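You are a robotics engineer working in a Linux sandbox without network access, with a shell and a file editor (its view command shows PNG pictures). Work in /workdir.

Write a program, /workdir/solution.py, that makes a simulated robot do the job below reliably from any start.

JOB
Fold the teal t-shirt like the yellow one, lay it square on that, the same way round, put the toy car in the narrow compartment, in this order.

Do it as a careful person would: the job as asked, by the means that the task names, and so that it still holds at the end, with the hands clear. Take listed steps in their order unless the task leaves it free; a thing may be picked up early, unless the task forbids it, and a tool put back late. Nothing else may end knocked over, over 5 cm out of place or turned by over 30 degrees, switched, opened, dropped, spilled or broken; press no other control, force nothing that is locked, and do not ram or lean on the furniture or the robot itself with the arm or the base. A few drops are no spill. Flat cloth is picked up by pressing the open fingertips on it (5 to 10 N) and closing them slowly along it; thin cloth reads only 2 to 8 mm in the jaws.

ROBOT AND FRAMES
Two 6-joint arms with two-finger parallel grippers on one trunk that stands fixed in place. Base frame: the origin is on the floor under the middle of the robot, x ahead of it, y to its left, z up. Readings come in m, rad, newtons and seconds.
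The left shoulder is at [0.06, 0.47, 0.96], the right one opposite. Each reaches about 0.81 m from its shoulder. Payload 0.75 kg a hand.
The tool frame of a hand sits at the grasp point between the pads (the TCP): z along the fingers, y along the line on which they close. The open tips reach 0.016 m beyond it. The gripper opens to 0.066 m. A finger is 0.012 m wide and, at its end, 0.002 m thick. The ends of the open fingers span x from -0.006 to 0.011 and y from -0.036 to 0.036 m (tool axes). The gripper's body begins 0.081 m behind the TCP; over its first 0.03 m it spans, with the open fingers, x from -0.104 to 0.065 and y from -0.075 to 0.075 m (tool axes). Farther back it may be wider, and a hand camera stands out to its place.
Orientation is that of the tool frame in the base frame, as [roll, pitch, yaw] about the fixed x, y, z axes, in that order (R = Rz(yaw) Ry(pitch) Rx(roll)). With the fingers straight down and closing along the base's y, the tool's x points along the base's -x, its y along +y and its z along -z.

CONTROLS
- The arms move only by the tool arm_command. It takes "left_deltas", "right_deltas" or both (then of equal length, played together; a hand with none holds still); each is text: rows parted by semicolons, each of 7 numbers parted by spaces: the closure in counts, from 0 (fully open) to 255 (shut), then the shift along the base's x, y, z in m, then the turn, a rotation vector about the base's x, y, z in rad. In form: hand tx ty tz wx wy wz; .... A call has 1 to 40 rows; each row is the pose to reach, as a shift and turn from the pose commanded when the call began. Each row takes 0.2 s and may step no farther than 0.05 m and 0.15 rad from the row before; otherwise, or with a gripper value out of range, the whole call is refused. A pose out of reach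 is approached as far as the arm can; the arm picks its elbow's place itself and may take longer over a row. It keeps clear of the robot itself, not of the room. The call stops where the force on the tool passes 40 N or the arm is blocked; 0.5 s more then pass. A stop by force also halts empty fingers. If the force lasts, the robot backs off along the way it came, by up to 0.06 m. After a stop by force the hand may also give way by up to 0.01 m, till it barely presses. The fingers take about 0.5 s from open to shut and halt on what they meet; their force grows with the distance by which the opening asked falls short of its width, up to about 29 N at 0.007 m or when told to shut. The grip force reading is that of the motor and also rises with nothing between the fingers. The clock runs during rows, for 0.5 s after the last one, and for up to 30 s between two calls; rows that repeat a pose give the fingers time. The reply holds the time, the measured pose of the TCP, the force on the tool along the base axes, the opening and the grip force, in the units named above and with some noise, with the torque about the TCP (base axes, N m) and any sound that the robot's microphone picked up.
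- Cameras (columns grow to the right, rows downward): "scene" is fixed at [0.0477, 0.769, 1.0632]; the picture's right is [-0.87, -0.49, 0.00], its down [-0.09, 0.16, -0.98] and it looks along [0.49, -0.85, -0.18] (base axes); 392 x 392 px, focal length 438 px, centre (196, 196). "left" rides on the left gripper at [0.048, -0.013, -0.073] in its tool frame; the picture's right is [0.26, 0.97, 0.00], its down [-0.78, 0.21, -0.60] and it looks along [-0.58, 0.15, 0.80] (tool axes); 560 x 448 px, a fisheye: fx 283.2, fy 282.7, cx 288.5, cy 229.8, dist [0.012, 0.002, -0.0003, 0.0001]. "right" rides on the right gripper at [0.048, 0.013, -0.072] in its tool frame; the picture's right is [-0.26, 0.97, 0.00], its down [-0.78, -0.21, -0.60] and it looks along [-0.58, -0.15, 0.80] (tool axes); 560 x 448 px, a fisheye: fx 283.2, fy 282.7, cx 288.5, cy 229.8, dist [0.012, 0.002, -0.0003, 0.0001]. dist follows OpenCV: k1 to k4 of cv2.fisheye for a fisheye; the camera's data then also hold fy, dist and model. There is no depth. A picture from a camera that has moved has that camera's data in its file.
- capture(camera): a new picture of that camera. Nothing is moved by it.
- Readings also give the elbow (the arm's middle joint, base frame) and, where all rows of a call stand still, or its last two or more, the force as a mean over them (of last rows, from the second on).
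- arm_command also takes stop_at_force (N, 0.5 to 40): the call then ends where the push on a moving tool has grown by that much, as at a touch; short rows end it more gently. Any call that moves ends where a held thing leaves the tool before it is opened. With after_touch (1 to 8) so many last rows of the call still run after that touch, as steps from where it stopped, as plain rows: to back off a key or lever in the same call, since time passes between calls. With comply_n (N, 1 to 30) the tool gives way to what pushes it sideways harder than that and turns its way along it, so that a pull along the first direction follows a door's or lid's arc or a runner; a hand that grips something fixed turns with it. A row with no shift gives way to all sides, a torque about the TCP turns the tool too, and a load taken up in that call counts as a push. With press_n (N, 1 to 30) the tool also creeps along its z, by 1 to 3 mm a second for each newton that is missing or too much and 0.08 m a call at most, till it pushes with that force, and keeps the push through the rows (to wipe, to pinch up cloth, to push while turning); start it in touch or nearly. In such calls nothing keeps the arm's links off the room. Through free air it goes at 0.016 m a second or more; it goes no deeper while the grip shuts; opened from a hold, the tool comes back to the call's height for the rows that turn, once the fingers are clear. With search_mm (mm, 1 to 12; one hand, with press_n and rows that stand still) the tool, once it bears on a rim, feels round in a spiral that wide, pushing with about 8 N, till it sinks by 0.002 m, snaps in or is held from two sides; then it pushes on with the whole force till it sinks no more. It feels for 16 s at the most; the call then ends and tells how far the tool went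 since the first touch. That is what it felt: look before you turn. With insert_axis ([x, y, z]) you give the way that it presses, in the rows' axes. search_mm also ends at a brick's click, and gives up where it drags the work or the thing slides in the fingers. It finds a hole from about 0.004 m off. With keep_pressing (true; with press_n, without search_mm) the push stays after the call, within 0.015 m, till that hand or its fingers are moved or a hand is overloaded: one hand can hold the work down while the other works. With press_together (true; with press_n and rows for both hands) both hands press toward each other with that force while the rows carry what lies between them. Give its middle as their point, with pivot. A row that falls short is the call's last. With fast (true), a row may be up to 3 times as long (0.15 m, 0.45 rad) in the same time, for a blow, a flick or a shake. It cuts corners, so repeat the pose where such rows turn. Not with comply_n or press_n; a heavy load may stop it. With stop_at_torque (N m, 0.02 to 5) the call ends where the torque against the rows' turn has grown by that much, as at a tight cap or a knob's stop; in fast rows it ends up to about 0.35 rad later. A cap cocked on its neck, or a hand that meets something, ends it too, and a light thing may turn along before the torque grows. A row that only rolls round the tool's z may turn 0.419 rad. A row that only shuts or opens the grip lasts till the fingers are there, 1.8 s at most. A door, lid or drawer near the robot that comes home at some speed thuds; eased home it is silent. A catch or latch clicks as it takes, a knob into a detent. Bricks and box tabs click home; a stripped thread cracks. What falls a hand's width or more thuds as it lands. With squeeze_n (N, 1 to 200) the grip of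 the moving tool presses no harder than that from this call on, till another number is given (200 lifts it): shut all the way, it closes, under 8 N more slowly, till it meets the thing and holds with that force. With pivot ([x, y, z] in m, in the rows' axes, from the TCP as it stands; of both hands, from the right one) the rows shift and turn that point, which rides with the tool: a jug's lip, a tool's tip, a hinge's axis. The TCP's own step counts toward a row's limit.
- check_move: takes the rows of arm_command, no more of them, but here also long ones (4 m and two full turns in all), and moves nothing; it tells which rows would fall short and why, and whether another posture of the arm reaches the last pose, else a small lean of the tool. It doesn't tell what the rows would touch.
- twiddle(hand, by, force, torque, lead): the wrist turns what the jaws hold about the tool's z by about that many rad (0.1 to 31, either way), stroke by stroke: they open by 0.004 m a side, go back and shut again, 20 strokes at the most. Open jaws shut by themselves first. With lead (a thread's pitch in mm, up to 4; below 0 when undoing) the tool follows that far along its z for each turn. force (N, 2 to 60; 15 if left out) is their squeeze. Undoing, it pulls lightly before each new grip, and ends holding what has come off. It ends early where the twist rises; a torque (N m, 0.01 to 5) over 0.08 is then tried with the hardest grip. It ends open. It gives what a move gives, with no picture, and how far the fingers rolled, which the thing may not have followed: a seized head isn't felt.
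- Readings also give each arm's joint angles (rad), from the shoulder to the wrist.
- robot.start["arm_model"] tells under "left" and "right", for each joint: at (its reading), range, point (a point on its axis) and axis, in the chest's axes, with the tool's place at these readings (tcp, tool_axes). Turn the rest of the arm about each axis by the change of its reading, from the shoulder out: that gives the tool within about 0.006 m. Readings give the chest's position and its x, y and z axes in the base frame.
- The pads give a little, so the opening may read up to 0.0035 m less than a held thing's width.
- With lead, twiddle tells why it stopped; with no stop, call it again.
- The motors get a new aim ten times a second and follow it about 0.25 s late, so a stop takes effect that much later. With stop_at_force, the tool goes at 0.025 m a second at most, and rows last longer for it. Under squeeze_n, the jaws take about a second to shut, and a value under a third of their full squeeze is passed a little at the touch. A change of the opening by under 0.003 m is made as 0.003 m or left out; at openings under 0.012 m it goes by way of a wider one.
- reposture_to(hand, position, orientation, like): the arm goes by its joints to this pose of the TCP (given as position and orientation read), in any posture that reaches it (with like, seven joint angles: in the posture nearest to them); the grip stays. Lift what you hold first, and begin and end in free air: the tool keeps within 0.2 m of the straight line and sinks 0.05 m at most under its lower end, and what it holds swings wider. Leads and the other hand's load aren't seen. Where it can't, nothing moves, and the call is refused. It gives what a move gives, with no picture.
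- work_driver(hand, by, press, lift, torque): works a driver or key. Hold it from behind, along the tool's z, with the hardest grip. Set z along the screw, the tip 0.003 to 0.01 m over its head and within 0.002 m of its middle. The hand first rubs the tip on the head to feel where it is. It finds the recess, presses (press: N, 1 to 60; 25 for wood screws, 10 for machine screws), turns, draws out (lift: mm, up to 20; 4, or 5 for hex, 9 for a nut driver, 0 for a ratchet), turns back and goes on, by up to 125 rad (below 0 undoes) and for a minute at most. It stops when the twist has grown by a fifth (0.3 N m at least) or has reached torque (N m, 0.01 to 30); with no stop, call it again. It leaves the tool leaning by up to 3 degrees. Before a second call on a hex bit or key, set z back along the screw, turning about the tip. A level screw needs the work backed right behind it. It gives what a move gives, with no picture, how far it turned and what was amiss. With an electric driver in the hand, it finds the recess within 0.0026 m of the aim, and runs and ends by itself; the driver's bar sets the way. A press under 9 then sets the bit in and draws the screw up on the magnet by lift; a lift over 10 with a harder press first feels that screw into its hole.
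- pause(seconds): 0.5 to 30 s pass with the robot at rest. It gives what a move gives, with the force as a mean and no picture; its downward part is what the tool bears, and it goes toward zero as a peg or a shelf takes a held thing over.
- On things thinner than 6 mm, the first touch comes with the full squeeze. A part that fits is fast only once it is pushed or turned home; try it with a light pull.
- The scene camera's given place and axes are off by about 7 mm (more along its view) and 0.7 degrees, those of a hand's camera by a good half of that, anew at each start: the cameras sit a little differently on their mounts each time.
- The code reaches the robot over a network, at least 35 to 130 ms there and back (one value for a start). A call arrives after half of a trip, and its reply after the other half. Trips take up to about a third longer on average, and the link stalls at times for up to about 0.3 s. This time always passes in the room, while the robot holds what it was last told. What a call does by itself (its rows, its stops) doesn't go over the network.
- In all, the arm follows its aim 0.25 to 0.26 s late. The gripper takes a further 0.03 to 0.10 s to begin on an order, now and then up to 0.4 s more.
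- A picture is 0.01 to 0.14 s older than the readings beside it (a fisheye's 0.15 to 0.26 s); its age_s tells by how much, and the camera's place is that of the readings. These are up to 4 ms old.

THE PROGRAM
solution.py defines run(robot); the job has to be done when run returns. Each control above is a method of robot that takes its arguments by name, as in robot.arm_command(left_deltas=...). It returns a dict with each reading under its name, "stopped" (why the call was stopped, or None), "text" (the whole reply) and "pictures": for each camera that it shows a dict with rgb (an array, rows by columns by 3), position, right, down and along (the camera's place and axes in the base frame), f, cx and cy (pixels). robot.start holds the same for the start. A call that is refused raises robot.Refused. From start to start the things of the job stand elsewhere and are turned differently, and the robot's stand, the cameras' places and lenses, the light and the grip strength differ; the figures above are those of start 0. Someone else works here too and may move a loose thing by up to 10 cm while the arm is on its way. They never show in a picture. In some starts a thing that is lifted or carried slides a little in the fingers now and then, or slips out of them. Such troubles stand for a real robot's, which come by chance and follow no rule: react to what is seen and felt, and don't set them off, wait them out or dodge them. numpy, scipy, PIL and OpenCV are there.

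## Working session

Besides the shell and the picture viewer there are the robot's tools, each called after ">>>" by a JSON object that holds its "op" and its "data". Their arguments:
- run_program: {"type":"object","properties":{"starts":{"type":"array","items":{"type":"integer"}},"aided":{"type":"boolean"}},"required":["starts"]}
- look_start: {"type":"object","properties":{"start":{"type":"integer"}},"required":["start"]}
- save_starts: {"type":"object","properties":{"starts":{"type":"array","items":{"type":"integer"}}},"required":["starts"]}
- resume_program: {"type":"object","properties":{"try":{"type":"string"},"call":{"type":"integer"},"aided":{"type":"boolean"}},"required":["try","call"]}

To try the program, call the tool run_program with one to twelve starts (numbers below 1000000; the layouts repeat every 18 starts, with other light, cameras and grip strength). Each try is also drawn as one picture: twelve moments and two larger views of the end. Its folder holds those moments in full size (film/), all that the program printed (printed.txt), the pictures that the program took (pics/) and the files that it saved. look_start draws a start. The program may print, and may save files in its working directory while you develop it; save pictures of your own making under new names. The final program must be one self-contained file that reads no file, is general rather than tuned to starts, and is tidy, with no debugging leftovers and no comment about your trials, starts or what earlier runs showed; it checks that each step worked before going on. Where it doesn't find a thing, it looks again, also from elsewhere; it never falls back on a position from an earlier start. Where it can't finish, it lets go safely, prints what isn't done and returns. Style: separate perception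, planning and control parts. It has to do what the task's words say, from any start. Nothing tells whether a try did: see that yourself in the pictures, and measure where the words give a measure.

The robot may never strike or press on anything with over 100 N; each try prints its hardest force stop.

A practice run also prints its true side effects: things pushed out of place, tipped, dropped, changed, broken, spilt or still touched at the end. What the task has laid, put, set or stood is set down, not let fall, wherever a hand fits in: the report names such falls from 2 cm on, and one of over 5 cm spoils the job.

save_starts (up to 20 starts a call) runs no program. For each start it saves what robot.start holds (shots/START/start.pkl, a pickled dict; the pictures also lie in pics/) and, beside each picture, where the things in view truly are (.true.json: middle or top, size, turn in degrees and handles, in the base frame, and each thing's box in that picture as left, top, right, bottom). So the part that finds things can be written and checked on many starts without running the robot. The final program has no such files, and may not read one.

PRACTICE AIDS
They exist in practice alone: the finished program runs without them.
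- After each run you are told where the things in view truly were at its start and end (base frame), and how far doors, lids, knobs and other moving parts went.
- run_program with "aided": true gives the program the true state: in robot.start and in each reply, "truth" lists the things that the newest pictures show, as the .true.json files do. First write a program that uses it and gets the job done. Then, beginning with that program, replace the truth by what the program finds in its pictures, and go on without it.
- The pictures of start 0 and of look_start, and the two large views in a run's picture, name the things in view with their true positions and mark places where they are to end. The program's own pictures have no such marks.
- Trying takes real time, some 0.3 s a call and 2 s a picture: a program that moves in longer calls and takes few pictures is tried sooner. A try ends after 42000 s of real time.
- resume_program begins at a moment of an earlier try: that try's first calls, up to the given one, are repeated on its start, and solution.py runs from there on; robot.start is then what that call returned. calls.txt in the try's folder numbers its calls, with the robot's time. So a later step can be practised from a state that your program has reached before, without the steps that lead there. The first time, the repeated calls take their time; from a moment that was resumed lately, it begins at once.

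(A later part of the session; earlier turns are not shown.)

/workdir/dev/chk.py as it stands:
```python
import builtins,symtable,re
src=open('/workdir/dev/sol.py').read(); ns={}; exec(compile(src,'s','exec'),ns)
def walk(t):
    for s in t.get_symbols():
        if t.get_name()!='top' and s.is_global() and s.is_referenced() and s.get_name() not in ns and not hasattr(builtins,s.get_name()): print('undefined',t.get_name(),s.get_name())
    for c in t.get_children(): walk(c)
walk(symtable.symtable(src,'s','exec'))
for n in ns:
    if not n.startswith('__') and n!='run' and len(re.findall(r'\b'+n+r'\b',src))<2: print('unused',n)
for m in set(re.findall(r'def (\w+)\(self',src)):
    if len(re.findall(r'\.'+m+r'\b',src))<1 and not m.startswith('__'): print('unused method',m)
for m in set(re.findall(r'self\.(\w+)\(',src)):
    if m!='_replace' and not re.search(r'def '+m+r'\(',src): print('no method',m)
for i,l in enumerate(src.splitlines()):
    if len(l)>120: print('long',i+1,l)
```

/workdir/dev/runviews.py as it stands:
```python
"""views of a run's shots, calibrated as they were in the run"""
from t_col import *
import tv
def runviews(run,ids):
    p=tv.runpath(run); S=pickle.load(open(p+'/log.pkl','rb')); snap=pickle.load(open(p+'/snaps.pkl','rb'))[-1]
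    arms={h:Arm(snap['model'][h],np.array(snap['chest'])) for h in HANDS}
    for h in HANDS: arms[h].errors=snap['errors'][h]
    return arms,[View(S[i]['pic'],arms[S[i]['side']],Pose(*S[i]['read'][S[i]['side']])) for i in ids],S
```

```bash
cd /workdir && cat src/b3_shirt.py src/b2_things.py
```

```text
# =====================================================================================
# Perception: the teal shirt
# =====================================================================================

Corner = namedtuple("Corner", "place inward sharpness")


class Shirt(namedtuple("Shirt", "outline z star whole views")):
    """The lying shirt: its outline (counter-clockwise, a point every 2 mm) and that line's height, the middle of
    its print if that shows, whether all of the outline was in sight, and the pictures that it was found in."""

    def block(self, direction):
        return block_around(self.outline, TABLE_Z).facing(direction)

    def corners(self, side=0.03):
        """The outline's jutting corners; `sharpness` is the angle by which the outline turns there."""
        steps, outline = int(side / 0.002), self.outline
        before, after = outline - np.roll(outline, steps, 0), np.roll(outline, -steps, 0) - outline
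        turn = wrap(np.arctan2(after[:, 1], after[:, 0]) - np.arctan2(before[:, 1], before[:, 0]))
        peaks = (turn == ndimage.maximum_filter1d(turn, 2 * steps, mode="wrap")) & (turn > rad(30))
        return [Corner(outline[i], unit(unit(after[i]) - unit(before[i])), turn[i]) for i in np.nonzero(peaks)[0]]

    def corner_near(self, place):
        near = [c for c in self.corners(0.024) if c.sharpness > rad(45) and dist(c.place, place) < 0.035]
        return min(near, key=lambda c: dist(c.place, place), default=None)

    def nearest(self, place):
        return self.outline[np.argmin(np.linalg.norm(self.outline - place, axis=1))]

    def sides(self, block, ahead):
        """Its left and its right edge, so far ahead of the middle of its block."""
        local = block.local(self.outline)
        across = local[np.abs(local[:, 0] - ahead) < 0.005, 1]
        return block.at([(ahead, across.max()), (ahead, across.min())])


def find_shirt(views, height):
    """The shirt whose edges lie at this height over the table, or None."""
    z = TABLE_Z + height
    plan = Plan(z, (0.1, -0.55), (0.95, 0.7), 0.002)
    share, seen = plan.blend(views, lambda view: coloured(view, "teal"))
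    outlines = plan.patches(cv2.morphologyEx((share > 0.7).astype(np.uint8), cv2.MORPH_CLOSE, disc(2)), 0.006)
    if not outlines:
        return None
    outline = outlines[0] if cv2.contourArea(np.float32(outlines[0]), True) > 0 else outlines[0][::-1]
    outline = ndimage.gaussian_filter1d(outline, 1.0, axis=0, mode="wrap")
    run = np.r_[0, np.cumsum(np.linalg.norm(np.roll(outline, -1, 0) - outline, axis=1))]
    outline = np.c_[tuple(np.interp(np.arange(0, run[-1], 0.002), run[:-1], line, period=run[-1])
                          for line in outline.T)]
    rim = cv2.dilate(plan.filled(outline), disc(4)) - cv2.erode(plan.filled(outline), disc(1))
    return Shirt(outline, z, star_centre(views, outline, z), bool(seen[rim > 0].all()), list(views))


PACKET_SIZE, STAR_TO_COLLAR, CREASE_LENGTH = np.array([0.195, 0.18]), 0.111, 0.04


def creased_area(shirt, packet):
    """The area of the dark creases on the folded shirt's chest, in the view that shows most of it."""
    plan = Plan(shirt.z, packet.centre - 0.15, packet.centre + 0.15, 0.001)
    chest = cv2.erode(plan.filled(shirt.outline), disc(14)) > 0
    chest &= packet.local(plan.points)[..., 0] < packet.local(shirt.star)[0] + 0.048
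    cloths = [plan.blend([view], lambda view: coloured(view, "teal"))[0] > 0.5 for view in shirt.views]
    best = np.argmax([cloth[chest].sum() for cloth in cloths])
    cloth = cv2.erode(cloths[best].astype(np.uint8), disc(3)) > 0
    light = plan.blend([shirt.views[best]], lambda view: view.rgb[..., 1])[0]
    light = np.log(cv2.GaussianBlur(light.astype(np.float32), (0, 0), 1.3) + 4)
    dark = cv2.morphologyEx(np.where(cloth, light, np.median(light[cloth])), cv2.MORPH_BLACKHAT, disc(6))
    return np.sum(dark[cloth & chest] > 0.14) * plan.cell ** 2


def sticking_out(shirt, packet):
    """How far a part juts from either side of the folded shirt."""
    edges = np.abs([packet.local(shirt.sides(packet, share * packet.size[0]))[:, 1]
                    for share in np.linspace(-0.45, 0.45, 19)])
    return (edges.max(0) - np.percentile(edges, 65, axis=0)).max()


def packet_fault(shirt, packet, leeway):
    """What keeps the folded shirt from being neat, or None."""
    if shirt.star is None:
        return "its front is not on top"
    star = packet.local(shirt.star)
    faults = {"it is not of the yellow one's size": np.abs(packet.size - PACKET_SIZE).max() - 0.02,
              "its collar is tucked in": star[0] + STAR_TO_COLLAR - packet.size[0] / 2 - 0.015,
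              "its collar is off the middle": abs(star[1]) - 0.02,
              "a part of it sticks out": sticking_out(shirt, packet) - 0.014,
              "it is creased": creased_area(shirt, packet) / CREASE_LENGTH - 0.006}
    worst = max(faults, key=faults.get)
    return worst if faults[worst] > leeway else None


def hanging_ends(views, holder):
    """The ends of the hanging shirt, the lowest first: for each, its middle 2 cm above its tip."""
    offsets = np.arange(-0.14, 0.141, 0.004)
    heights = np.arange(holder[2] - 0.5, holder[2] - 0.15, 0.004)
    space = np.stack(np.meshgrid(holder[0] + offsets, holder[1] + offsets, heights, indexing="ij"), -1)
    possible, witnesses = np.ones(space.shape[:3], bool), np.zeros(space.shape[:3])
    for view in views:
        pixels = view.project(space.reshape(-1, len(heights), 3))
        teal = cv2.dilate(coloured(view, "teal").astype(np.uint8), disc(1))
        teal, seen = (sample(image, pixels).reshape(possible.shape) > 0.5 for image in (teal, ~view.hidden))
        possible &= teal | ~seen
        witnesses += teal
    labels, count = ndimage.label(possible & (witnesses >= 2))
    if not count:
        return []
    cloth = labels == 1 + np.argmax(np.bincount(labels.ravel())[1:])
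    underside = np.where(cloth.any(2), cloth.argmax(2), len(heights))
    ends = []
    for level in range(underside.min(), underside.min() + 12):
        lobes = ndimage.label(underside <= level + 5, np.ones((3, 3)))[0]
        for lobe in np.unique(lobes[underside == level]):
            if underside[lobes == lobe].min() == level:
                ends.append(np.append(space[lobes == lobe, 0, :2].mean(0), heights[0] + 0.004 * level + 0.016))
    return ends


# The shirt's pattern: across from its middle line, and up from its hem.
HEM_CORNER, ARMPIT, SLEEVE_TIP, SHOULDER = np.array([(0.135, 0.0), (0.146, 0.217), (0.231, 0.272), (0.128, 0.332)])
SLEEVE = [ARMPIT, (0.182, 0.202), SLEEVE_TIP, SHOULDER]
COLLAR = [(0.056, 0.368), (0.05, 0.376), (0.025, 0.364), (0.0, 0.362)]
MIRROR = np.array([-1.0, 1.0])


def stitched(corners):
    """Points every 6 mm along a line through the corners."""
    corners = np.array(corners, float)
    return np.concatenate([np.linspace(a, b, int(dist(a, b) / 0.006) + 1, endpoint=False)
                           for a, b in zip(corners, corners[1:])])


OPEN_SIDE = stitched([(0.0, 0.0), HEM_CORNER] + SLEEVE + COLLAR)
OPEN_TOP = stitched([(0.142, 0.14)] + SLEEVE + COLLAR + [MIRROR * p for p in COLLAR[-2::-1] + [SHOULDER]])


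class Lie(namedtuple("Lie", "origin angle fit")):
    """How the pattern lies on the table, and the share of it that the outline bears out."""

    def axes(self):
        return np.array([along(self.angle), perp(along(self.angle))])

    def table(self, points):
        return self.origin + np.asarray(points) @ self.axes()

    def pattern(self, places):
        return (np.asarray(places)[..., :2] - self.origin) @ self.axes().T


def fit_pattern(shirt, part, tip=SLEEVE_TIP):
    """Where a part of the pattern fits the shirt's outline best; `tip` is a corner of that part."""
    tree = cKDTree(shirt.outline)

    def gaps(x):
        return tree.query(Lie(x[:2], x[2], 0).table(part))[0]

    tries = [np.append(corner.place - Lie(0.0, angle, 0).table(tip), angle)
             for corner in shirt.corners() for angle in rad(np.arange(0, 360, 6))]
    tries.sort(key=lambda x: np.minimum(gaps(x), 0.025).sum())
    fits = [minimize(lambda x: np.log1p((gaps(x) / 0.005) ** 2).sum(), x, method="Nelder-Mead",
                     options={"initial_simplex": x + np.r_[np.zeros((1, 3)), np.diag([0.01, 0.01, 0.06])],
                              "xatol": 3e-4, "fatol": 0.1}) for x in tries[:4]]
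    if not fits:
        return Lie(np.zeros(2), 0.0, 0.0)
    x = min(fits, key=lambda fit: fit.fun).x
    return Lie(x[:2], wrap(x[2]), float(np.mean(gaps(x) < 0.012)))


def open_sleeves(shirt):
    """A place on the upper edge of the sleeve that lies flat to the left of the collar, if there is one."""
    lie = fit_pattern(shirt, OPEN_TOP * MIRROR, SLEEVE_TIP * MIRROR)
    if lie.fit < max(0.85, fit_pattern(shirt, OPEN_TOP).fit - 0.02):
        return []
    tip, shoulder, armpit = lie.table(MIRROR * [SLEEVE_TIP, SHOULDER, ARMPIT])
    return [Corner(shirt.nearest(0.65 * tip + 0.35 * shoulder), unit(armpit - tip), np.pi / 2)]


def folded_edge(shirt, lie):
    """How far from the middle line the side opposite the open one ends, from the hem to the shoulder."""
    points = lie.pattern(shirt.outline)
    return np.array([-points[np.abs(points[:, 1] - up) < 0.004, 0].min(initial=0.0)
                     for up in np.linspace(0.03, 0.32, 16)])
# =====================================================================================
# Perception: the things on the table
# =====================================================================================

class Block(namedtuple("Block", "centre yaw size top")):
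    """An upright block; its first size is measured along `yaw`."""

    def local(self, points):
        return (np.asarray(points)[..., :2] - self.centre) @ np.c_[along(self.yaw), perp(along(self.yaw))]

    def distance(self, points):
        """How far points lie outside of its outline, seen from above."""
        beyond = np.abs(self.local(points)) - np.asarray(self.size) / 2
        return np.linalg.norm(np.maximum(beyond, 0), axis=-1) + np.minimum(beyond.max(-1), 0)

    def at(self, offsets):
        """The places that lie so far ahead and to the left of its middle."""
        return self.centre + np.asarray(offsets) @ np.array([along(self.yaw), perp(along(self.yaw))])

    def corners(self):
        return self.at(np.array([(1, 1), (1, -1), (-1, -1), (-1, 1)]) * self.size / 2)

    def outline(self):
        return np.linspace(self.corners(), np.roll(self.corners(), 1, 0), 24).reshape(-1, 2)

    def offset(self, other):
        """How far its corners lie from those of another block, at most."""
        return np.linalg.norm(self.corners() - other.corners(), axis=1).max()

    def carried(self, old, new):
        """Where this block is once the block `old`, which holds it, has become `new`."""
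        return self._replace(centre=new.at(old.local(self.centre)), yaw=self.yaw + new.yaw - old.yaw)

    def facing(self, direction):
        """The same block, with the one of its four yaws that is nearest to the direction."""
        quarters = int(np.round(wrap(direction - self.yaw) / (np.pi / 2)))
        size = np.asarray(self.size)[::-1] if quarters % 2 else self.size
        return self._replace(yaw=wrap(self.yaw + quarters * np.pi / 2), size=size)


COLOURS = {     # bounds on log(red / green) and log(blue / green), the table being grey
    "teal": (-3.0, -0.3, -0.08, 0.28),
    "pink": (0.15, 0.62, 0.055, 0.4),
    "red": (0.62, 3.0, -0.06, 0.3),
    "yellow": (-0.1, 0.22, -3.0, -0.33),
}


def coloured(view, name):
    red, blue = np.log(view.colour[..., 0] / view.colour[..., 1]), np.log(view.colour[..., 2] / view.colour[..., 1])
    low_red, high_red, low_blue, high_blue = COLOURS[name]
    return (low_red < red) & (red < high_red) & (low_blue < blue) & (blue < high_blue)


class Plan:
    """A map of a level plane, seen from above."""

    def __init__(self, z, low=(0.1, -0.75), high=(1.1, 0.7), cell=0.004):
        self.low, self.cell = np.array(low, float), cell
        x, y = np.meshgrid(np.arange(low[0], high[0], cell), np.arange(low[1], high[1], cell))
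        self.points = np.dstack([x, y, np.full_like(x, z)])

    def places(self, pixels):
        return self.low + np.asarray(pixels) * self.cell

    def pixels(self, places):
        return (np.asarray(places)[..., :2] - self.low) / self.cell

    def blend(self, views, image_of):
        """The mean of the views' images on this plane, steep and near views counting most."""
        total, weights = 0.0, 0.0
        for view in views:
            pixels = view.project(self.points)
            steepness = (view.p[2] - self.points[..., 2]) / np.linalg.norm(self.points - view.p, axis=2)
            weight = (sample(~view.hidden, pixels) > 0.99) * np.maximum(steepness, 0) ** 4
            total, weights = total + weight * sample(image_of(view), pixels), weights + weight
        return total / np.maximum(weights, 1e-6), weights > 0.01

    def filled(self, outline):
        mask = np.zeros(self.points.shape[:2], np.uint8)
        return cv2.fillPoly(mask, [np.int32(np.round(self.pixels(outline)))], 1)

    def patches(self, mask, least_area):
        """The outlines of the mask's patches, the largest first."""
        outlines = cv2.findContours(mask.astype(np.uint8), cv2.RETR_EXTERNAL, cv2.CHAIN_APPROX_NONE)[0]
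        return [self.places(outline[:, 0]) for outline in sorted(outlines, key=cv2.contourArea, reverse=True)
                if cv2.contourArea(outline) * self.cell ** 2 > least_area]


def block_around(points, top):
    centre, size, angle = cv2.minAreaRect(np.float32(points))
    return Block(np.array(centre), rad(angle), np.array(size), top)


def coloured_patches(views, names, top, least_area):
    """The outlines of the patches that show these colours at a height."""
    plan = Plan(top)
    share, _ = plan.blend(views, lambda view: sum(coloured(view, name) for name in names))
    return plan.patches(cv2.morphologyEx((share > 0.55).astype(np.uint8), cv2.MORPH_CLOSE, disc(3)), least_area)


def coloured_blocks(views, names, top, least_area):
    return [block_around(outline, top) for outline in coloured_patches(views, names, top, least_area)]


def outline_rays(view, names, near, bottom):
    """The rays along the outline of the coloured thing that the rough block `near` stands for."""
    mask = sum(coloured(view, name) for name in names).astype(np.uint8)
    mask = cv2.morphologyEx(cv2.morphologyEx(mask, cv2.MORPH_CLOSE, disc(2)), cv2.MORPH_OPEN, disc(1))
    outlines = cv2.findContours(mask, cv2.RETR_EXTERNAL, cv2.CHAIN_APPROX_NONE)[0]
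    pixels = np.concatenate([outline[:, 0] for outline in outlines if len(outline) > 30] + [np.zeros((0, 2))]) + 0.5
    rays = view.rays(pixels)
    pixels = pixels[(rays[:, 2] < -0.3) & (np.abs(block_misfit(near, bottom, view.p, rays)) < 0.02)]
    if len(pixels) < 20:
        return np.zeros((0, 3))
    hull = cv2.convexHull(np.float32(view.on_plane(pixels, near.top)[:, :2]))
    depth = np.array([cv2.pointPolygonTest(hull, tuple(p), True) for p in view.on_plane(pixels, near.top)[:, :2]])
    visible = cv2.erode((~view.hidden).astype(np.uint8), disc(3), borderValue=0)
    return view.rays(spread(pixels[(depth < 0.003) & (sample(visible, pixels) > 0.5)], 80))


def block_misfit(block, bottom, origin, rays):
    """How far rays pass outside of a block."""
    heights = np.linspace(bottom, block.top, 5)[:, None]
    places = origin + rays * ((heights - origin[2]) / np.minimum(rays[:, 2], -0.01))[..., None]
    return block.distance(places).min(0) * np.abs(rays[:, 2])


def fit_block(views, names, guess, bottom=TABLE_Z):
    """The block whose outline fits the coloured thing's in all the views."""
    outlines = [(view.p, outline_rays(view, names, guess, bottom)) for view in views]
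    if sum(len(rays) for _, rays in outlines) < 30:
        return guess
    x = start = np.r_[guess.centre, guess.yaw, guess.size, guess.top]
    leeway = np.array([0.02, 0.02, 0.3, 0.02, 0.02, 0.002])

    def residuals(x, scale):
        block = Block(x[:2], x[2], x[3:5], x[5])
        misfits = np.concatenate([block_misfit(block, bottom, *outline) for outline in outlines])
        return np.r_[0.3 * softened(misfits / scale), (x - start) / leeway]

    for scale in (0.006, 0.002):
        x = least_squares(residuals, x, args=(scale,), x_scale=leeway, max_nfev=20).x
    return Block(x[:2], x[2], x[3:5], x[5])


def star_centre(views, outline, height):
    """The middle of the white print on the shirt within this outline, or None."""
    plan = Plan(height, outline.min(0) - 0.02, outline.max(0) + 0.02, 0.002)
    white, _ = plan.blend(views, lambda view: (np.abs(np.log(view.colour / view.colour[..., 1:2])).max(2) < 0.2)
                          & (view.colour[..., 1] > 0.6))
    stars = plan.patches((white > 0.5) & (cv2.erode(plan.filled(outline), disc(6)) > 0), 0.0001)
    return stars[0].mean(0) if stars else None


BOX_HEIGHT, COMPARTMENT_FLOOR, PILE_HEIGHT, PACKET_HEIGHT, CAR_HEIGHT = 0.068, 0.03, 0.042, 0.025, 0.03
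CAR_BODY, CAR_SIZE = (0.067, 0.024), (0.074, 0.041)


def find_pile(views):
    """The yellow shirt, its yaw pointing to its collar."""
    top = TABLE_Z + PILE_HEIGHT
    blocks = coloured_blocks(views, ["yellow"], top, 0.015)
    if not blocks:
        return None
    steep = sorted(views, key=lambda view: unit(np.append(blocks[0].centre, top) - view.p)[2])
    pile = fit_block(steep[:3], ["yellow"], blocks[0], top - 0.012)
    star = star_centre(views, pile.corners(), top)
    return None if star is None else pile.facing(heading(pile.centre - star))


def find_box(views, pile):
    """The box that the pile lies in, its yaw pointing from its narrow compartment to the pile."""
    top = TABLE_Z + BOX_HEIGHT
    filled = [block for block in coloured_blocks(views, ["pink", "yellow", "teal"], top, 0.03)
              if block.distance(pile.centre) < 0]
    walls = [patch for patch in coloured_patches(views, ["pink"], top, 0.0005)
             if filled and filled[0].distance(patch.mean(0)) < 0]
    if not walls:
        return None
    box = fit_block(views, ["pink"], fit_block(views, ["pink"], block_around(np.concatenate(walls), top)))
    lengthwise = along(box.yaw + np.argmax(box.size) * np.pi / 2)
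    return box.facing(heading(lengthwise * np.sign(lengthwise @ along(pile.yaw))))


def find_compartment(views, box, pile):
    """The narrow compartment: it lies between the box's end and the bright top of the divider."""
    plan = Plan(box.top, box.centre - 0.2, box.centre + 0.2, 0.002)
    brightness, seen = plan.blend(views, lambda view: view.colour[..., 2] * coloured(view, "pink"))
    local = box.local(plan.points)
    inside = seen & (np.abs(local[..., 1]) < 0.4 * box.size[1])
    widths = 2 * box.local(pile.centre)[0] + np.arange(-0.016, 0.025, 0.002)
    profile = np.array([brightness[inside & (np.abs(local[..., 0] + box.size[0] / 2 - width) < 0.0015)].mean()
                        for width in widths])
    width = widths[np.argmax(profile - ndimage.grey_opening(profile, 7))]
    return Block(box.at(((width - box.size[0]) / 2, 0)), box.yaw, np.array([width, box.size[1]]) - 0.006, box.top)


def find_car(views, floor=0.0):
    """The red thing of the toy car's size that stands at this height, its yaw pointing along it."""
    cars = []
    for block in coloured_blocks(views, ["red"], TABLE_Z + floor + CAR_HEIGHT, 0.0008):
        block = fit_block(views, ["red"], block, TABLE_Z + floor + 0.008)
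        cars.append(block.facing(block.yaw + np.argmax(block.size) * np.pi / 2))
    car = min(cars, key=lambda car: dist(car.size, CAR_BODY), default=None)
    return car._replace(size=np.array(CAR_SIZE)) if car and dist(car.size, CAR_BODY) < 0.022 else None


def not_bare(view):
    """Where the picture shows something other than the plain table top."""
    shade = np.log(view.colour)
    contrast = cv2.morphologyEx(cv2.GaussianBlur(shade, (0, 0), 1.0), cv2.MORPH_GRADIENT, disc(3)).max(2)
    return ((np.abs(shade - shade[..., 1:2]).max(2) > 0.1) | (np.abs(shade[..., 1]) > 0.45)
            | (contrast > max(0.12, 2 * np.median(contrast))))


class Room:
    """A map of how far places on the table lie from all things but those of the job."""

    def __init__(self, views, table, things):
        self.plan = Plan(TABLE_Z + 0.01, (table.near + 0.02, -0.7), (table.far - 0.02, table.left - 0.02))
        share, seen = self.plan.blend(views, not_bare)
        apart = np.min([thing.distance(self.plan.points) for thing in things], 0) > 0.025
        taken = (((share > 0.5) | ~seen) & apart).astype(np.uint8)
        for operation, radius in ((cv2.MORPH_CLOSE, 5), (cv2.MORPH_OPEN, 3), (cv2.MORPH_CLOSE, 12)):
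            taken = cv2.morphologyEx(taken, operation, disc(radius))
        self.clearance = ndimage.distance_transform_edt(taken == 0)

    def at(self, places):
        cells = self.plan.pixels(places).T[::-1]
        return ndimage.map_coordinates(self.clearance, cells, order=1, mode="nearest") * self.plan.cell
```

```bash
cd /workdir && ls dev/src062 && cat dev/tail.py dev/build.sh dev/b61.sh && cat src/b1_calibration.py
```

```text
a_geometry.py
b1_calibration.py
b2_things.py
b3_shirt.py
c_planning.py
d_control.py
e_task.py


# ===================================================================== DEV HARNESS (not part of the final program)
import os, glob, pickle, time, sys, traceback
np.set_printoptions(suppress=True, linewidth=200, precision=4)
_T0 = time.time(); _SHOTS = []; _SNAPS = []; _JOB = [None]
OPTS = dict(scene=False, stop=None, first=None)
def log(*a):
    with open('log.txt', 'a') as f: print(*a, file=f)
def note(*a): log('NOTE', *a)
_print = print
def print(*a, **k):
    _print(*a, **k)
    if not k: log('NOTE PRINT', *a)
def freeze(x):
    if isinstance(x, tuple) and hasattr(x, '_fields'): return ('NT', type(x).__name__, [freeze(v) for v in x])
    if isinstance(x, (Room, Plan)): return ('OB', type(x).__name__, freeze(vars(x)))
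    if isinstance(x, dict): return {k: freeze(v) for k, v in x.items()}
    if isinstance(x, list): return [freeze(v) for v in x]
    return x
def thaw(x):
    if isinstance(x, tuple) and len(x) == 3 and isinstance(x[0], str) and x[0] == 'NT': return globals()[x[1]](*[thaw(v) for v in x[2]])
    if isinstance(x, tuple) and len(x) == 3 and isinstance(x[0], str) and x[0] == 'OB':
        o = object.__new__(globals()[x[1]]); vars(o).update(thaw(x[2])); return o
    if isinstance(x, dict): return {k: thaw(v) for k, v in x.items()}
    if isinstance(x, list): return [thaw(v) for v in x]
    return x
class Proxy:
    def __init__(s, robot):
        s.r = robot; s.Refused = robot.Refused; s.start = dict(robot.start); s.n = 0; s.t = s.start['time_s']
        if 'arm_model' not in s.start:
            first = pickle.load(open('/workdir/shots/0/start.pkl', 'rb'))
            s.start['arm_model'] = first['arm_model']; s.start.setdefault('chest position', first['chest position'])
    def shot(s, camera, o):
        b = _JOB[0].hands
        _SHOTS.append(dict(side=camera, pic=o['pictures'][camera], truth=o.get('truth'), read={k: tuple(v) for k, v in b.read.items()}, w=dict(b.width),
                           errors=b.arms[camera].errors.copy() if camera in HANDS else None, t=s.t))
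        T = [t for t in o.get('truth') or [] if t['name'].startswith('teal')]
        log(f'  shot {len(_SHOTS)-1} {camera}', *([T[0].get(k) for k in ('own_corners', 'neck', 'top_z')] if T else []))
    def scene(s):
        s.n += 1; s.shot('scene', s.r.capture(camera='scene'))
    def __getattr__(s, name):
        def call(**k):
            o = getattr(s.r, name)(**k); s.n += 1; s.t = o.get('time_s', s.t); s.last = o
            if name == 'capture': s.shot(k['camera'], o)
            return o
        return call
def _flush(): pickle.dump(_SHOTS, open('log.pkl', 'wb'))
_play = Body.play
def _logged_play(b, paths, openings=None):
    try: _play(b, paths, openings)
    finally:
        o = getattr(b.robot, 'last', None)
        for h in paths if o and 'text' in o else ():
            P = b.pose(h)
            log(f"  #{b.robot.n} t={b.robot.t:.1f} ({time.time()-_T0:.0f}s) {sys._getframe(2).f_code.co_name.replace("_filmed_move","move")} {h} tip={P.tip.round(4)} e={((P.tip-b.aim[h].tip)*1000).round(1)} eR={np.degrees(rotvec(P.R@b.aim[h].R.T)).round(1)} w={b.width[h]} m={min(b.arms[h].margin(p) for p in paths[h]):.2f} F={o.get(h+'_wrist_force')}")
Body.play = _logged_play
_early = early_end
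def early_end(reply):
    r = _early(reply)
    if r: note('STOP', reply['time_s'], r[:160])
    return r
def _noting(name, show):
    f = globals()[name]
    def g(*a, **k):
        r = f(*a, **k)
        try: note(name, show(r, *a))
        except Exception as e: note(name, 'show failed', e)
        return r
    globals()[name] = g
def _blk(b): return b and f'c={b.centre.round(3)} yaw={np.degrees(b.yaw):.0f} size={np.round(b.size,3)}'
_noting('find_shirt', lambda r, v, *a: r and f'n={len(v)} shot={len(_SHOTS)-1} {_blk(r.block(0.0))} star={r.star} whole={r.whole}')
_noting('fit_pattern', lambda r, *a: f'{r.origin.round(3)} {np.degrees(r.angle):.0f} fit={r.fit:.2f}')
_noting('folded_edge', lambda r, *a: (r * 1000).round().astype(int))
_noting('hanging_ends', lambda r, v, h: (np.round(r, 3).tolist(), h.round(3)))
_noting('corner_to_lift', lambda r, *a: r and (r.place.round(3), round(np.degrees(r.sharpness))))
for _n in ('find_pile', 'find_box', 'find_car', 'find_compartment', 'box_for_laying', 'parking_place', 'handover_place'): _noting(_n, lambda r, *a: _blk(r))
_noting('packet_fault', lambda r, s, p, *a: f'{r} size={p.size.round(3)} star={p.local(s.star).round(3)} out={sticking_out(s,p):.3f} creases={creased_area(s,p)*1e6:.0f}')
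_noting('calibrate', lambda r, *a: np.round(r, 4)); 
_set_opening = Body.set_opening
def _logged_set(b, hands, opening, rows=1):
    _set_opening(b, hands, opening, rows)
    if opening == SHUT: note('SHUT', {h: (b.width[h], b.pose(h).tip.round(3).tolist()) for h in hands})
Body.set_opening = _logged_set
_scoop = Hands.scoop
def _logged_scoop(b, *a, **k):
    try: return _scoop(b, *a, **k)
    finally: note('SCOOP', {h: (b.width[h], b.pose(h).tip.round(3).tolist()) for h in HANDS})
Hands.scoop = _logged_scoop
class Halt(Exception): pass
def _staged(name):
    f = getattr(Job, name)
    def g(job):
        b = job.hands; _flush()
        state = dict(step=name, t=b.robot.t, job=freeze({k: v for k, v in vars(job).items() if k not in ('robot', 'hands', 'arms')}),
                     hands=freeze({k: v for k, v in vars(b).items() if k not in ('robot', 'arms')}), errors={h: b.arms[h].errors for h in HANDS},
                     model=b.robot.start['arm_model'], chest=b.robot.start['chest position'])
        _SNAPS.append(state); pickle.dump(_SNAPS, open('snaps.pkl', 'wb'))
        note(f'STEP {name} after call {b.robot.n} t={b.robot.t:.1f} real={time.time()-_T0:.0f}')
        if OPTS['stop'] and OPTS['stop'](name, [s['step'] for s in _SNAPS]): raise Halt()
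        return f(job)
    g.__name__ = name; setattr(Job, name, g)
STEPS = [n for n in ('survey', 'spread', 'fetch', 'fold_side', 'fold_across', 'lay_on_pile', 'check_pile', 'put_box_back', 'stow_car', 'tidy_up') if hasattr(Job, n)]
def run(robot):
    global _T0; _T0 = time.time()
    for n in STEPS: _staged(n)
    note('CLOCK', time.strftime('%H:%M:%S'), os.cpu_count())
    robot = Proxy(robot); s = os.getcwd().split('start')[-1]; snap = None
    if robot.t > 0:
        for f in sorted(glob.glob(f'/workdir/runs/*_start{s}/snaps.pkl'))[::-1]:
            for x in pickle.load(open(f, 'rb')):
                if snap is None and abs(x['t'] - robot.t) < 0.6 and all(dist(x['hands']['read'][h][2][0], robot.start[h + '_position']) < 0.02 for h in HANDS):
                    snap = x; note('resumed from', f, x['step'], x['t']); robot.start['arm_model'] = x['model']; robot.start['chest position'] = x['chest']
    job = _JOB[0] = Job(robot); step = 'survey'
    if snap:
        vars(job).update(thaw(snap['job'])); vars(job.hands).update(thaw(snap['hands'])); step = snap['step']
        for h in HANDS: job.arms[h].errors = snap['errors'][h]
    try:
        if OPTS.get('mid'): return OPTS['mid'](_restore(job, s))
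        step = OPTS['first'] or step
        if step != 'tidy_up': job.work(getattr(job, step))
        job.work(job.tidy_up, 4)
        print('undone', job.undone)
    except Halt: print('halted')
    except Exception: print(traceback.format_exc()[-1500:])
    finally: _flush()
_move = Body.move
def _filmed_move(b, step=0.028, turn=0.1, opening=None, **ways):
    caller = sys._getframe(1).f_code.co_name
    cuts = OPTS['scene'] and len(ways) == 2 and OPTS['scene'].get(caller)
    if not cuts: return _move(b, step, turn, opening, **ways)
    for lo, hi in zip([0] + cuts, cuts + [99]):
        _move(b, step, turn, opening, **{h: w[lo:hi] for h, w in ways.items()}); b.robot.scene()
Body.move = _filmed_move

def _restore(job, s):
    """Rebuild the state in the middle of a step from an earlier log."""
    b = job.hands; t = b.robot.t
    for f in sorted(glob.glob(f'/workdir/runs/*_start{s}/log.txt'))[::-1]:
        L = [m for m in (re.match(r'\s+#(\d+) t=(\S+) \S+ \S+ (left|right) tip=\[(.*?)\] e=\[(.*?)\] eR=\[(.*?)\] w=(\S+)', l) for l in open(f)) if m]
        if not any(abs(float(m[2]) - t) < 0.3 for m in L) or not os.path.exists(f.replace('log.txt', 'snaps.pkl')): continue
        snaps = pickle.load(open(f.replace('log.txt', 'snaps.pkl'), 'rb')); snap = [x for x in snaps if x['t'] <= t][-1:]
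        if not snap: continue
        snap = snap[0]; later = [x for x in snaps if x['t'] > t][:1] or [snap]
        b.arms.update({h: Arm(snap['model'][h], np.array(snap['chest'])) for h in HANDS})
        vars(job).update(thaw(later[0]['job']))
        for h in HANDS: b.arms[h].errors = snap['errors'][h]
        last = {h: [m for m in L if m[3] == h and float(m[2]) < t + 0.3][-1] for h in HANDS}
        if any(dist(np.array(last[h][4].split(), float), b.pose(h).tip) > 0.004 for h in HANDS): continue
        for h, m in last.items():
            P = b.pose(h); e, eR = (np.array(m[k].split(), float) for k in (5, 6))
            b.aim[h] = Pose(P.tip - e / 1000, Rotation.from_rotvec(-rad(eR)).as_matrix() @ P.R)
            b.lag[h] = np.zeros(6); b.sent[h] = b.commands(h, [b.aim[h]])[0][0]
            b.holding[h] = float(m[7]) < 0.015; b.opening[h] = SHUT if b.holding[h] else float(m[7])
        b.adrift = False; note('restored from', f, t); return job
    raise RuntimeError('no log')
def _variant():
    q = open('/workdir/dev/queue.txt').read().split(); open('/workdir/dev/queue.txt', 'w').write(' '.join(q[1:])); note('VARIANT', q[0]); return q[0]

_noting('free_approach', lambda r, *a: round(np.degrees(r)))
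_noting('open_sleeves', lambda r, *a: [c.place.round(3) for c in r])
_DROP = dict(armed=None, done=False)
def practise_drop(plan, hands, leg):
    """Open a hand part-way through a planned move, once, to get a crumpled shirt to practise on."""
    f = globals()[plan]
    def g(*a, **k):
        if not _DROP['done']: _DROP['armed'] = (hands, leg)
        return f(*a, **k)
    globals()[plan] = g
    inner = Body.move
    def _filmed_move(b, step=0.028, turn=0.1, opening=None, **ways):
        if not _DROP['armed']: return inner(b, step, turn, opening, **ways)
        _DROP.update(armed=None, done=True)
        inner(b, step, turn, opening, **{h: w[:leg] for h, w in ways.items()})
        b.set_opening(hands, 0.03); note('DROP', plan, hands, leg)
        b.move(**{h: backed(b.aim[h], 0.03 * (b.arms[h].margin(backed(b.aim[h], 0.03)) > 0.05)) for h in hands})
        raise Failure('a hand was opened for practice')
    Body.move = _filmed_move
def halt_at_side_fold():
    f = globals()['sleeve_pinch']
    def g(*a, **k):
        if _DROP['done']: raise Halt()
        return f(*a, **k)
    globals()['sleeve_pinch'] = g
START = int(os.getcwd().split('start')[-1]) if 'start' in os.getcwd() else -1
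#!/bin/bash
# build.sh            -> the clean program;  build.sh dev ['python lines'] -> with the harness
cd /workdir
python3 - "$@" <<'PY'
import glob,sys
s="\n\n".join(open(f).read() for f in sorted(glob.glob('/workdir/src/*.py')))
open('/workdir/dev/sol.py','w').write(s)
if len(sys.argv)>1: s+=open('/workdir/dev/tail.py').read()+"\n"+"\n".join(sys.argv[2:])+"\n"
compile(s,'solution','exec')
if len(sys.argv)<2 or sys.argv[1]!='none': open('/workdir/solution.py','w').write(s)
PY
./build.sh dev "
OPTS['stop']=lambda name,hist: time.time()-_T0>(6000 if name=='spread' else 7000)
"
# =====================================================================================
# Perception: pictures and calibration
# =====================================================================================

Table = namedtuple("Table", "near far left")


class View(Camera):
    """A picture of a hand's camera, placed where the arm's errors say that it truly was."""

    def __init__(self, picture, arm, read):
        super().__init__(picture)
        self.arm, self.read_p, self.read_R = arm, self.p, self.R
        q = arm.inverse(read)
        self.joints, self.load = arm.frames(q)[:2], arm.gravity_torque(q)
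        self.place()
        smooth = cv2.GaussianBlur(self.rgb.astype(np.float32), (0, 0), 0.8) + 4
        bright = smooth.mean(2) > 0.6 * np.percentile(smooth.mean(2), 85)
        tint = np.log(smooth / smooth.mean(2, keepdims=True))
        plain = bright & (np.linalg.norm(tint - np.median(tint[bright], 0), axis=2) < 0.12)
        self.colour = smooth / np.median(smooth[plain if plain.any() else bright], 0)
        light = self.colour.max(2)
        black = cv2.morphologyEx((light < 0.3).astype(np.uint8), cv2.MORPH_OPEN, disc(2))
        dim = cv2.morphologyEx(((light < 0.52) & (self.colour.min(2) > 0.75 * light)).astype(np.uint8),
                               cv2.MORPH_OPEN, disc(1))
        self.hidden = cv2.dilate(ndimage.binary_propagation(black, mask=black | dim).astype(np.uint8), disc(4)) > 0

    def place(self):
        errors, R, t = self.arm.errors, np.eye(3), np.zeros(3)
        for point, axis, angle in zip(*self.joints, errors[:6] + errors[6:12] * self.load):
            turn = rot(axis * angle)
            t, R = R @ (point - turn @ point) + t, R @ turn
        self.p = R @ (self.read_p + self.read_R @ errors[15:]) + t
        self.R = R @ self.read_R @ rot(errors[12:15])


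def disc(radius):
    return cv2.getStructuringElement(cv2.MORPH_ELLIPSE, (2 * radius + 1,) * 2)


def spread(items, count):
    """At most `count` of the items, taken evenly."""
    return items[np.linspace(0, len(items) - 1, min(len(items), count)).astype(int)]


def sample(image, pixels):
    """The image's values at these (column, row) places; zero outside of it."""
    pixels = np.asarray(pixels, np.float32) - 0.5
    flat = pixels.ndim == 2
    values = cv2.remap(image.astype(np.float32), pixels[None] if flat else pixels, None, cv2.INTER_LINEAR)
    return values[0] if flat else values


def edge_points(view):
    """The picture's edges to a fraction of a pixel, strongest first, and the way across each."""
    shade = np.log(cv2.GaussianBlur(view.colour, (0, 0), 0.9) + 0.05)
    dx, dy = (cv2.Sobel(shade, cv2.CV_32F, *order) / 8 for order in ((1, 0), (0, 1)))
    channel = np.argmax(dx * dx + dy * dy, 2)[..., None]
    dx, dy = (np.take_along_axis(g, channel, 2)[..., 0] for g in (dx, dy))
    strength = np.hypot(dx, dy)
    edges = cv2.Canny((dx * 1e4).astype(np.int16), (dy * 1e4).astype(np.int16), 70, 130, L2gradient=True)
    edges[view.hidden] = edges[:4] = edges[-4:] = edges[:, :4] = edges[:, -4:] = 0
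    rows, columns = np.nonzero(edges)
    peak = strength[rows, columns]
    across = np.c_[dx[rows, columns], dy[rows, columns]] / peak[:, None]
    pixels = np.c_[columns, rows] + 0.5
    before, after = sample(strength, pixels - across), sample(strength, pixels + across)
    pixels += across * np.clip((before - after) / (2 * (before - 2 * peak + after) - 1e-9), -0.7, 0.7)[:, None]
    order = np.argsort(-peak)
    return pixels[order], across[order]


def straight_edges(view):
    """Eight rays along each long straight edge of the room, in the camera's axes."""
    pixels, across = edge_points(view)
    tint = sample(view.colour, pixels)
    plain = np.abs(np.log(tint[:, 0] / tint[:, 1])) < 0.13
    pixels, across = pixels[plain], across[plain]
    rays = view.own_rays(pixels)
    normals = np.cross(rays, view.own_rays(pixels + across[:, ::-1] * [-1, 1]))
    normals /= np.linalg.norm(normals, axis=1, keepdims=True)
    free, lines = np.ones(len(rays), bool), []
    for seed in range(len(rays)):
        if not free[seed]:
            continue
        members = np.nonzero(free & (normals @ normals[seed] > 0.985) & (rays @ rays[seed] > np.cos(0.08))
                             & (np.abs(rays @ normals[seed]) < 0.007))[0]
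        for _ in range(6):
            if len(members) < 12:
                break
            plane = np.linalg.svd(rays[members], full_matrices=False)[2][2]
            plane *= np.sign(plane @ normals[seed])
            members = np.nonzero(free & (normals @ plane > 0.97) & (np.abs(rays @ plane) < 0.003))[0]
            run = rays[members] @ np.cross(plane, rays[seed])
            members, run = members[np.argsort(run)], np.sort(run)
            piece = np.cumsum(np.diff(run, prepend=run[:1]) > 0.04)
            members = members[piece == piece[np.argmin(np.abs(run))]] if len(members) else members
        free[members] = free[seed] = False
        if len(members) >= 45:
            lines.append(np.array([unit(rays[part].mean(0)) for part in np.array_split(members, 8)]))
    return lines


def shared_features(views):
    """For each pair of views, the rays to the features that both show."""
    sift, found = cv2.SIFT_create(contrastThreshold=0.006, edgeThreshold=7), []
    for view in views:
        clear = cv2.erode((~view.hidden).astype(np.uint8), disc(3))
        points, codes = sift.detectAndCompute(cv2.cvtColor(view.rgb, cv2.COLOR_RGB2GRAY), clear)
        if len(points) > 5:
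            rays = view.own_rays(np.array([p.pt for p in points]) + 0.25)
            found.append((view, rays, np.sqrt(codes / codes.sum(1, keepdims=True))))
    pairs = []
    for (a, rays_a, codes_a), (b, rays_b, codes_b) in itertools.combinations(found, 2):
        likeness = codes_a @ codes_b.T
        best, unlike = likeness.argmax(1), np.sqrt(np.maximum(1 - np.sort(likeness, 1)[:, -2:], 0))
        good = (unlike[:, 1] < 0.78 * unlike[:, 0]) & (likeness.argmax(0)[best] == np.arange(len(best)))
        good &= np.abs(ray_gaps(a, rays_a, b, rays_b[best])) < 0.1
        if good.sum() >= 6 and dist(a.p, b.p) > 0.04:
            kept = spread(np.nonzero(good)[0], 12)
            pairs.append((a, rays_a[kept], b, rays_b[best[kept]]))
    return pairs


def ray_gaps(a, rays_a, b, rays_b):
    """The angles by which rays of two views miss each other."""
    base, rays_a, rays_b = unit(b.p - a.p), rays_a @ a.R.T, rays_b @ b.R.T
    side_a, side_b = np.cross(base, rays_a), np.cross(base, rays_b)
    return (side_a * rays_b).sum(1) / np.sqrt((side_a ** 2 + side_b ** 2).sum(1) + 1e-9)


def line_misfit(view, rays, axis, point=None):
    """The angles between an edge's rays and a line along that axis (through that point)."""
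    rays = rays @ view.R.T
    return rays @ unit(np.cross(rays.mean(0) if point is None else point - view.p, np.eye(3)[axis]))


def table_edge(lines, axis, low, high, tolerance):
    """The place across `axis` where most edges agree at the table's height, and these edges."""
    seen = []
    for view, rays in lines:
        ways = rays @ view.R.T
        if ways[:, 2].max() < -0.2:
            places = view.p + ways * ((TABLE_Z - view.p[2]) / ways[:, 2])[:, None]
            place, length = places[:, 1 - axis].mean(), np.ptp(places[:, axis])
            if low < place < high and length > 0.08 and np.ptp(places[:, 1 - axis]) < 6 * tolerance * length:
                seen.append((place, dist(ways[0], ways[-1]), view, rays))
    if not seen:
        return 0.0, []
    places, weights = np.array([s[:2] for s in seen]).T
    middle = places[np.argmax(np.exp(-((places[:, None] - places) / tolerance) ** 2) @ weights)]
    return middle, [s[2:] for s in seen if abs(s[0] - middle) < 1.5 * tolerance]


ERROR_SPREAD = np.r_[0.02, 0.02, 0.02, 0.05, 0.05, 0.08, 1e-4, 0.003, 0.003, 0.02, 0.02, 1e-4,
                     [0.007] * 3, [0.004] * 3]
EDGE_RANGES = ((1, 0.1, 0.5), (1, 0.82, 1.2), (0, 0.25, 0.75))     # the table's near, far and left edges


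def softened(errors):
    """Residuals whose squares grow only slowly beyond one, so that outliers count for little."""
    return np.sign(errors) * np.sqrt(np.log1p(errors ** 2))


def calibrate(views, arms):
    """Find the arms' errors from the room's square edges and from features; gives the table."""
    lines = [(view, rays) for view in views for rays in straight_edges(view)]
    pairs = shared_features(views)
    usual = [Pose(above((0.44, arm.shoulder[1] / 2), 0.1), FINGERS_DOWN) for arm in arms]

    def apply(x):
        for arm, errors in zip(arms, x[:36].reshape(2, 18)):
            arm.errors = errors * ERROR_SPREAD
        for view in views:
            view.place()

    def residuals(x, scale, square, edges):
        apply(x)
        angles = [ray_gaps(*pair) for pair in pairs] + [line_misfit(*line) for line in square]
        for (axis, _, _), (_, members), place in zip(EDGE_RANGES, edges, x[36:] / 100):
            angles += 3 * [line_misfit(*line, axis, above((place, place), 0)) for line in members]
        tips = [(arm.true_pose(pose).tip - pose.tip) / 0.0015 for arm, pose in zip(arms, usual)]
        return np.concatenate([0.3 * softened(np.concatenate(angles + [[]]) / scale), *tips, x[:36]])

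    x = np.zeros(39)
    for scale, tolerance in ((0.02, 0.0), (0.006, 0.02), (0.003, 0.012), (0.0015, 0.006)):
        edges = [table_edge(lines, *limits, tolerance) for limits in EDGE_RANGES]
        x[36:] = [100 * place for place, _ in edges]
        square = [(view, rays, axis) for view, rays in lines for axis in range(3)
                  if np.abs(line_misfit(view, rays, axis)).max() < 4 * scale * dist(rays[0], rays[-1])]
        x = least_squares(residuals, x, args=(scale, square, edges), max_nfev=6).x
        apply(x)
    if not all(members for _, members in edges):
        raise Failure("the table's edges are not seen")
    return Table(*x[36:] / 100)
```

```bash
cd /workdir/dev && python3 chk.py; cat t_end.py; cat t_ba.py; ls ../runs/062_start123 ../runs/062_start123/pics | head -40; timeout 500 python3 t_end.py 062_
```

```text
from h import *
from runviews import runviews
src=open('/workdir/dev/tail.py').read(); exec(src[src.index('def thaw'):src.index('class Proxy')])
ims=[];lab=[]
for d in sorted(glob.glob('/workdir/runs/'+sys.argv[1]+'*')):
    run=os.path.basename(d); L=open(d+'/log.txt').read().splitlines()
    k=[i for i,l in enumerate(L) if 'STEP stow_car' in l]
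    if not k: print(run,'no stow'); continue
    ids=[int(l.split()[1]) for l in L[k[-1]:] if l.startswith('  shot')]
    arms,V,S=runviews(run,ids); J=thaw(pickle.load(open(d+'/snaps.pkl','rb'))[-1]['job']); pile=J['pile']; box=J['box']
    h=PILE_HEIGHT+PACKET_HEIGHT; sh=find_shirt(V[:2],h); b=sh.block(pile.yaw); loc=pile.local(sh.outline)
    print(run,'size',b.size.round(3),'turn',round(np.degrees(b.yaw-pile.yaw)),'edges mm (fold,right | collar,left)',((np.abs([loc.min(0),loc.max(0)])-[0.0995,0.09])*1000).round().astype(int).tolist(),'star',pile.local(sh.star).round(3),'out',round(sticking_out(sh,b),3),'crease',round(creased_area(sh,b)*1e6))
    g=np.stack(np.meshgrid(np.arange(0.14,-0.2,-0.001),np.arange(0.13,-0.13,-0.001),indexing='ij'),-1); P=np.dstack([pile.at(g),np.full(g.shape[:2],TABLE_Z+h)])
    v=max(V,key=lambda v:(sample(~v.hidden,v.project(P))>0.99)[30:260].sum()); px=v.project(P)
    im=np.dstack([sample(v.rgb[...,c],px) for c in (2,1,0)]).astype(np.uint8).copy()
    cv2.rectangle(im,(40,40),(220,240),(0,0,255),1); ims.append(im); lab.append(run[9:])
montage(ims,6,'/workdir/dev/t.png',1,lab)
"""packet before (table) and after (pile), in the packet's / pile's frame"""
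from h import *
from runviews import runviews
src=open('/workdir/dev/tail.py').read(); exec(src[src.index('def thaw'):src.index('class Proxy')])
ims=[];lab=[]; rows=[]
def rect(V,fr,h):
    g=np.stack(np.meshgrid(np.arange(0.13,-0.13,-0.001),np.arange(0.13,-0.13,-0.001),indexing='ij'),-1); P=np.dstack([fr.at(g),np.full(g.shape[:2],TABLE_Z+h)])
    v=max(V,key=lambda v:(sample(~v.hidden,v.project(P))>0.99)[30:230,30:230].sum()); px=v.project(P)
    im=np.dstack([sample(v.rgb[...,c],px) for c in (2,1,0)]).astype(np.uint8).copy()
    cv2.rectangle(im,(40,30),(220,230),(0,0,255),1); return im
for d in sum((sorted(glob.glob('/workdir/runs/'+p+'*')) for p in sys.argv[1].split(',')),[]):
    run=os.path.basename(d); L=open(d+'/log.txt').read().splitlines()
    st=[(i,l.split()[2]) for i,l in enumerate(L) if l.startswith('NOTE STEP')]+[(len(L),'end')]
    ks=[k for k,(i,n) in enumerate(st) if n=='check_pile' and st[k+1][1] in('stow_car','put_box_back')]
    if not ks: continue
    k=ks[-1]; snaps=pickle.load(open(d+'/snaps.pkl','rb'))
    def ids(k):
        m=[re.match(r'NOTE find_shirt n=(\d+) shot=(\d+)',l) for l in L[st[k][0]:st[k+1][0]]]; m=[x for x in m if x][-1]
        return list(range(int(m[2])-int(m[1])+1,int(m[2])+1))
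    sc=[l for l in L[st[k-1][0]:st[k][0]] if 'NOTE SCOOP' in l]
    if not sc: continue
    sc=eval(sc[-1][11:])
    a,b=ids(k-1),ids(k); arms,V,S=runviews(run,a+b); VA,VB=V[:len(a)],V[len(a):]
    s0=find_shirt(VA,0.018); p0=s0.block(0.0); pile0=thaw(snaps[k]['job']['pile']); pile=thaw(snaps[k+1]['job']['pile'])
    s1=find_shirt(VB,0.06); p1=s1.block(pile.yaw); loc=pile.local(s1.outline)
    out=f"{run[:3]}_{run[9:]:>3} size {(p0.size*1000).round()} star {(p0.local(s0.star)*1000).round()} w {sc['left'][0]*1000:.1f} {sc['right'][0]*1000:.1f} | size {(p1.size*1000).round()} turn {np.degrees(p1.yaw-pile.yaw):3.0f} mid {((loc.min(0)+loc.max(0))*500).round()} star {(pile.local(s1.star)*1000).round()} pile moved {(pile0.local(pile.centre)*1000).round()}"
    T=lambda i,n:([t for t in S[i]['truth'] or [] if t['name'].startswith(n)]+[None])[0]
    if T(a[-1],'teal') and T(b[-1],'teal'):
        t0,t1=T(a[-1],'teal'),T(b[-1],'teal'); y=T(b[-1],'folded yellow')
        out+=f" | true mid {(p0.local(t0['centre'])*1000).round()}>{(pile.local(t1['centre'])*1000).round()} neck {(p0.local(t0['neck'])*1000).round()}>{(pile.local(t1['neck'])*1000).round()}"+(f" y {(pile.local(y['centre'])*1000).round()}" if y else '')
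    print(out.replace('. ',' ').replace('.]',']'))
    A=rect(VA,p0,0.02)
    for h in HANDS: q=p0.local(sc[h][1]); cv2.circle(A,(int(130-q[1]*1000),int(130-q[0]*1000)),3,(0,0,255),-1)
    ims+=[A,rect(VB,pile,0.064)]; lab+=[run[9:],'']
montage(ims[:24],6,'/workdir/dev/t.png',1,lab[:24])
../runs/062_start123:
calls.txt
film
film.png
log.pkl
log.txt
pics
printed.txt
snaps.pkl
solution.py

../runs/062_start123/pics:
000_left.json
000_left.png
000_right.json
000_right.png
000_scene.json
000_scene.png
005_left.json
005_left.png
006_right.json
006_right.png
010_left.json
010_left.png
011_right.json
011_right.png
014_left.json
014_left.png
015_right.json
015_right.png
019_left.json
019_left.png
020_right.json
020_right.png
024_left.json
024_left.png
025_right.json
025_right.png
029_left.json
029_left.png
062_start123 size [0.183 0.179] turn 3 edges mm (fold,right | collar,left) [[-9, -9], [-3, 7]] star [-0.012 -0.005] out 0.005 crease 0
062_start124 size [0.184 0.175] turn 3 edges mm (fold,right | collar,left) [[-9, -15], [-4, 11]] star [-0.018  0.011] out 0.002 crease 0
062_start125 size [0.197 0.192] turn -1 edges mm (fold,right | collar,left) [[-2, 11], [0, 2]] star [-0.014 -0.01 ] out 0.006 crease 13
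062_start126 size [0.187 0.184] turn -3 edges mm (fold,right | collar,left) [[4, 3], [-11, -2]] star [-0.013 -0.001] out 0.006 crease 360
062_start127 size [0.187 0.187] turn 1 edges mm (fold,right | collar,left) [[-7, 3], [-4, 4]] star [-0.008 -0.011] out 0.003 crease 0
062_start128 size [0.189 0.181] turn -5 edges mm (fold,right | collar,left) [[-6, 1], [3, 5]] star [-0.018  0.001] out 0.002 crease 0
062_start129 size [0.195 0.17 ] turn 9 edges mm (fold,right | collar,left) [[-12, -5], [3, 1]] star [-0.004 -0.004] out 0.004 crease 26
062_start130 size [0.185 0.192] turn -2 edges mm (fold,right | collar,left) [[-10, 3], [-2, 10]] star [-0.02   0.003] out 0.003 crease 0
062_start131 size [0.185 0.185] turn 1 edges mm (fold,right | collar,left) [[-6, -6], [-7, 10]] star [-0.019  0.001] out 0.006 crease 0
062_start132 size [0.201 0.187] turn 1 edges mm (fold,right | collar,left) [[-4, -8], [5, 17]] star [-0.018  0.004] out 0.003 crease 0
062_start133 size [0.19  0.167] turn -5 edges mm (fold,right | collar,left) [[-9, -18], [5, 4]] star [-0.002  0.005] out 0.002 crease 149
062_start134 size [0.183 0.198] turn 3 edges mm (fold,right | collar,left) [[-5, 8], [-8, 10]] star [-0.018 -0.008] out 0.005 crease 0
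```

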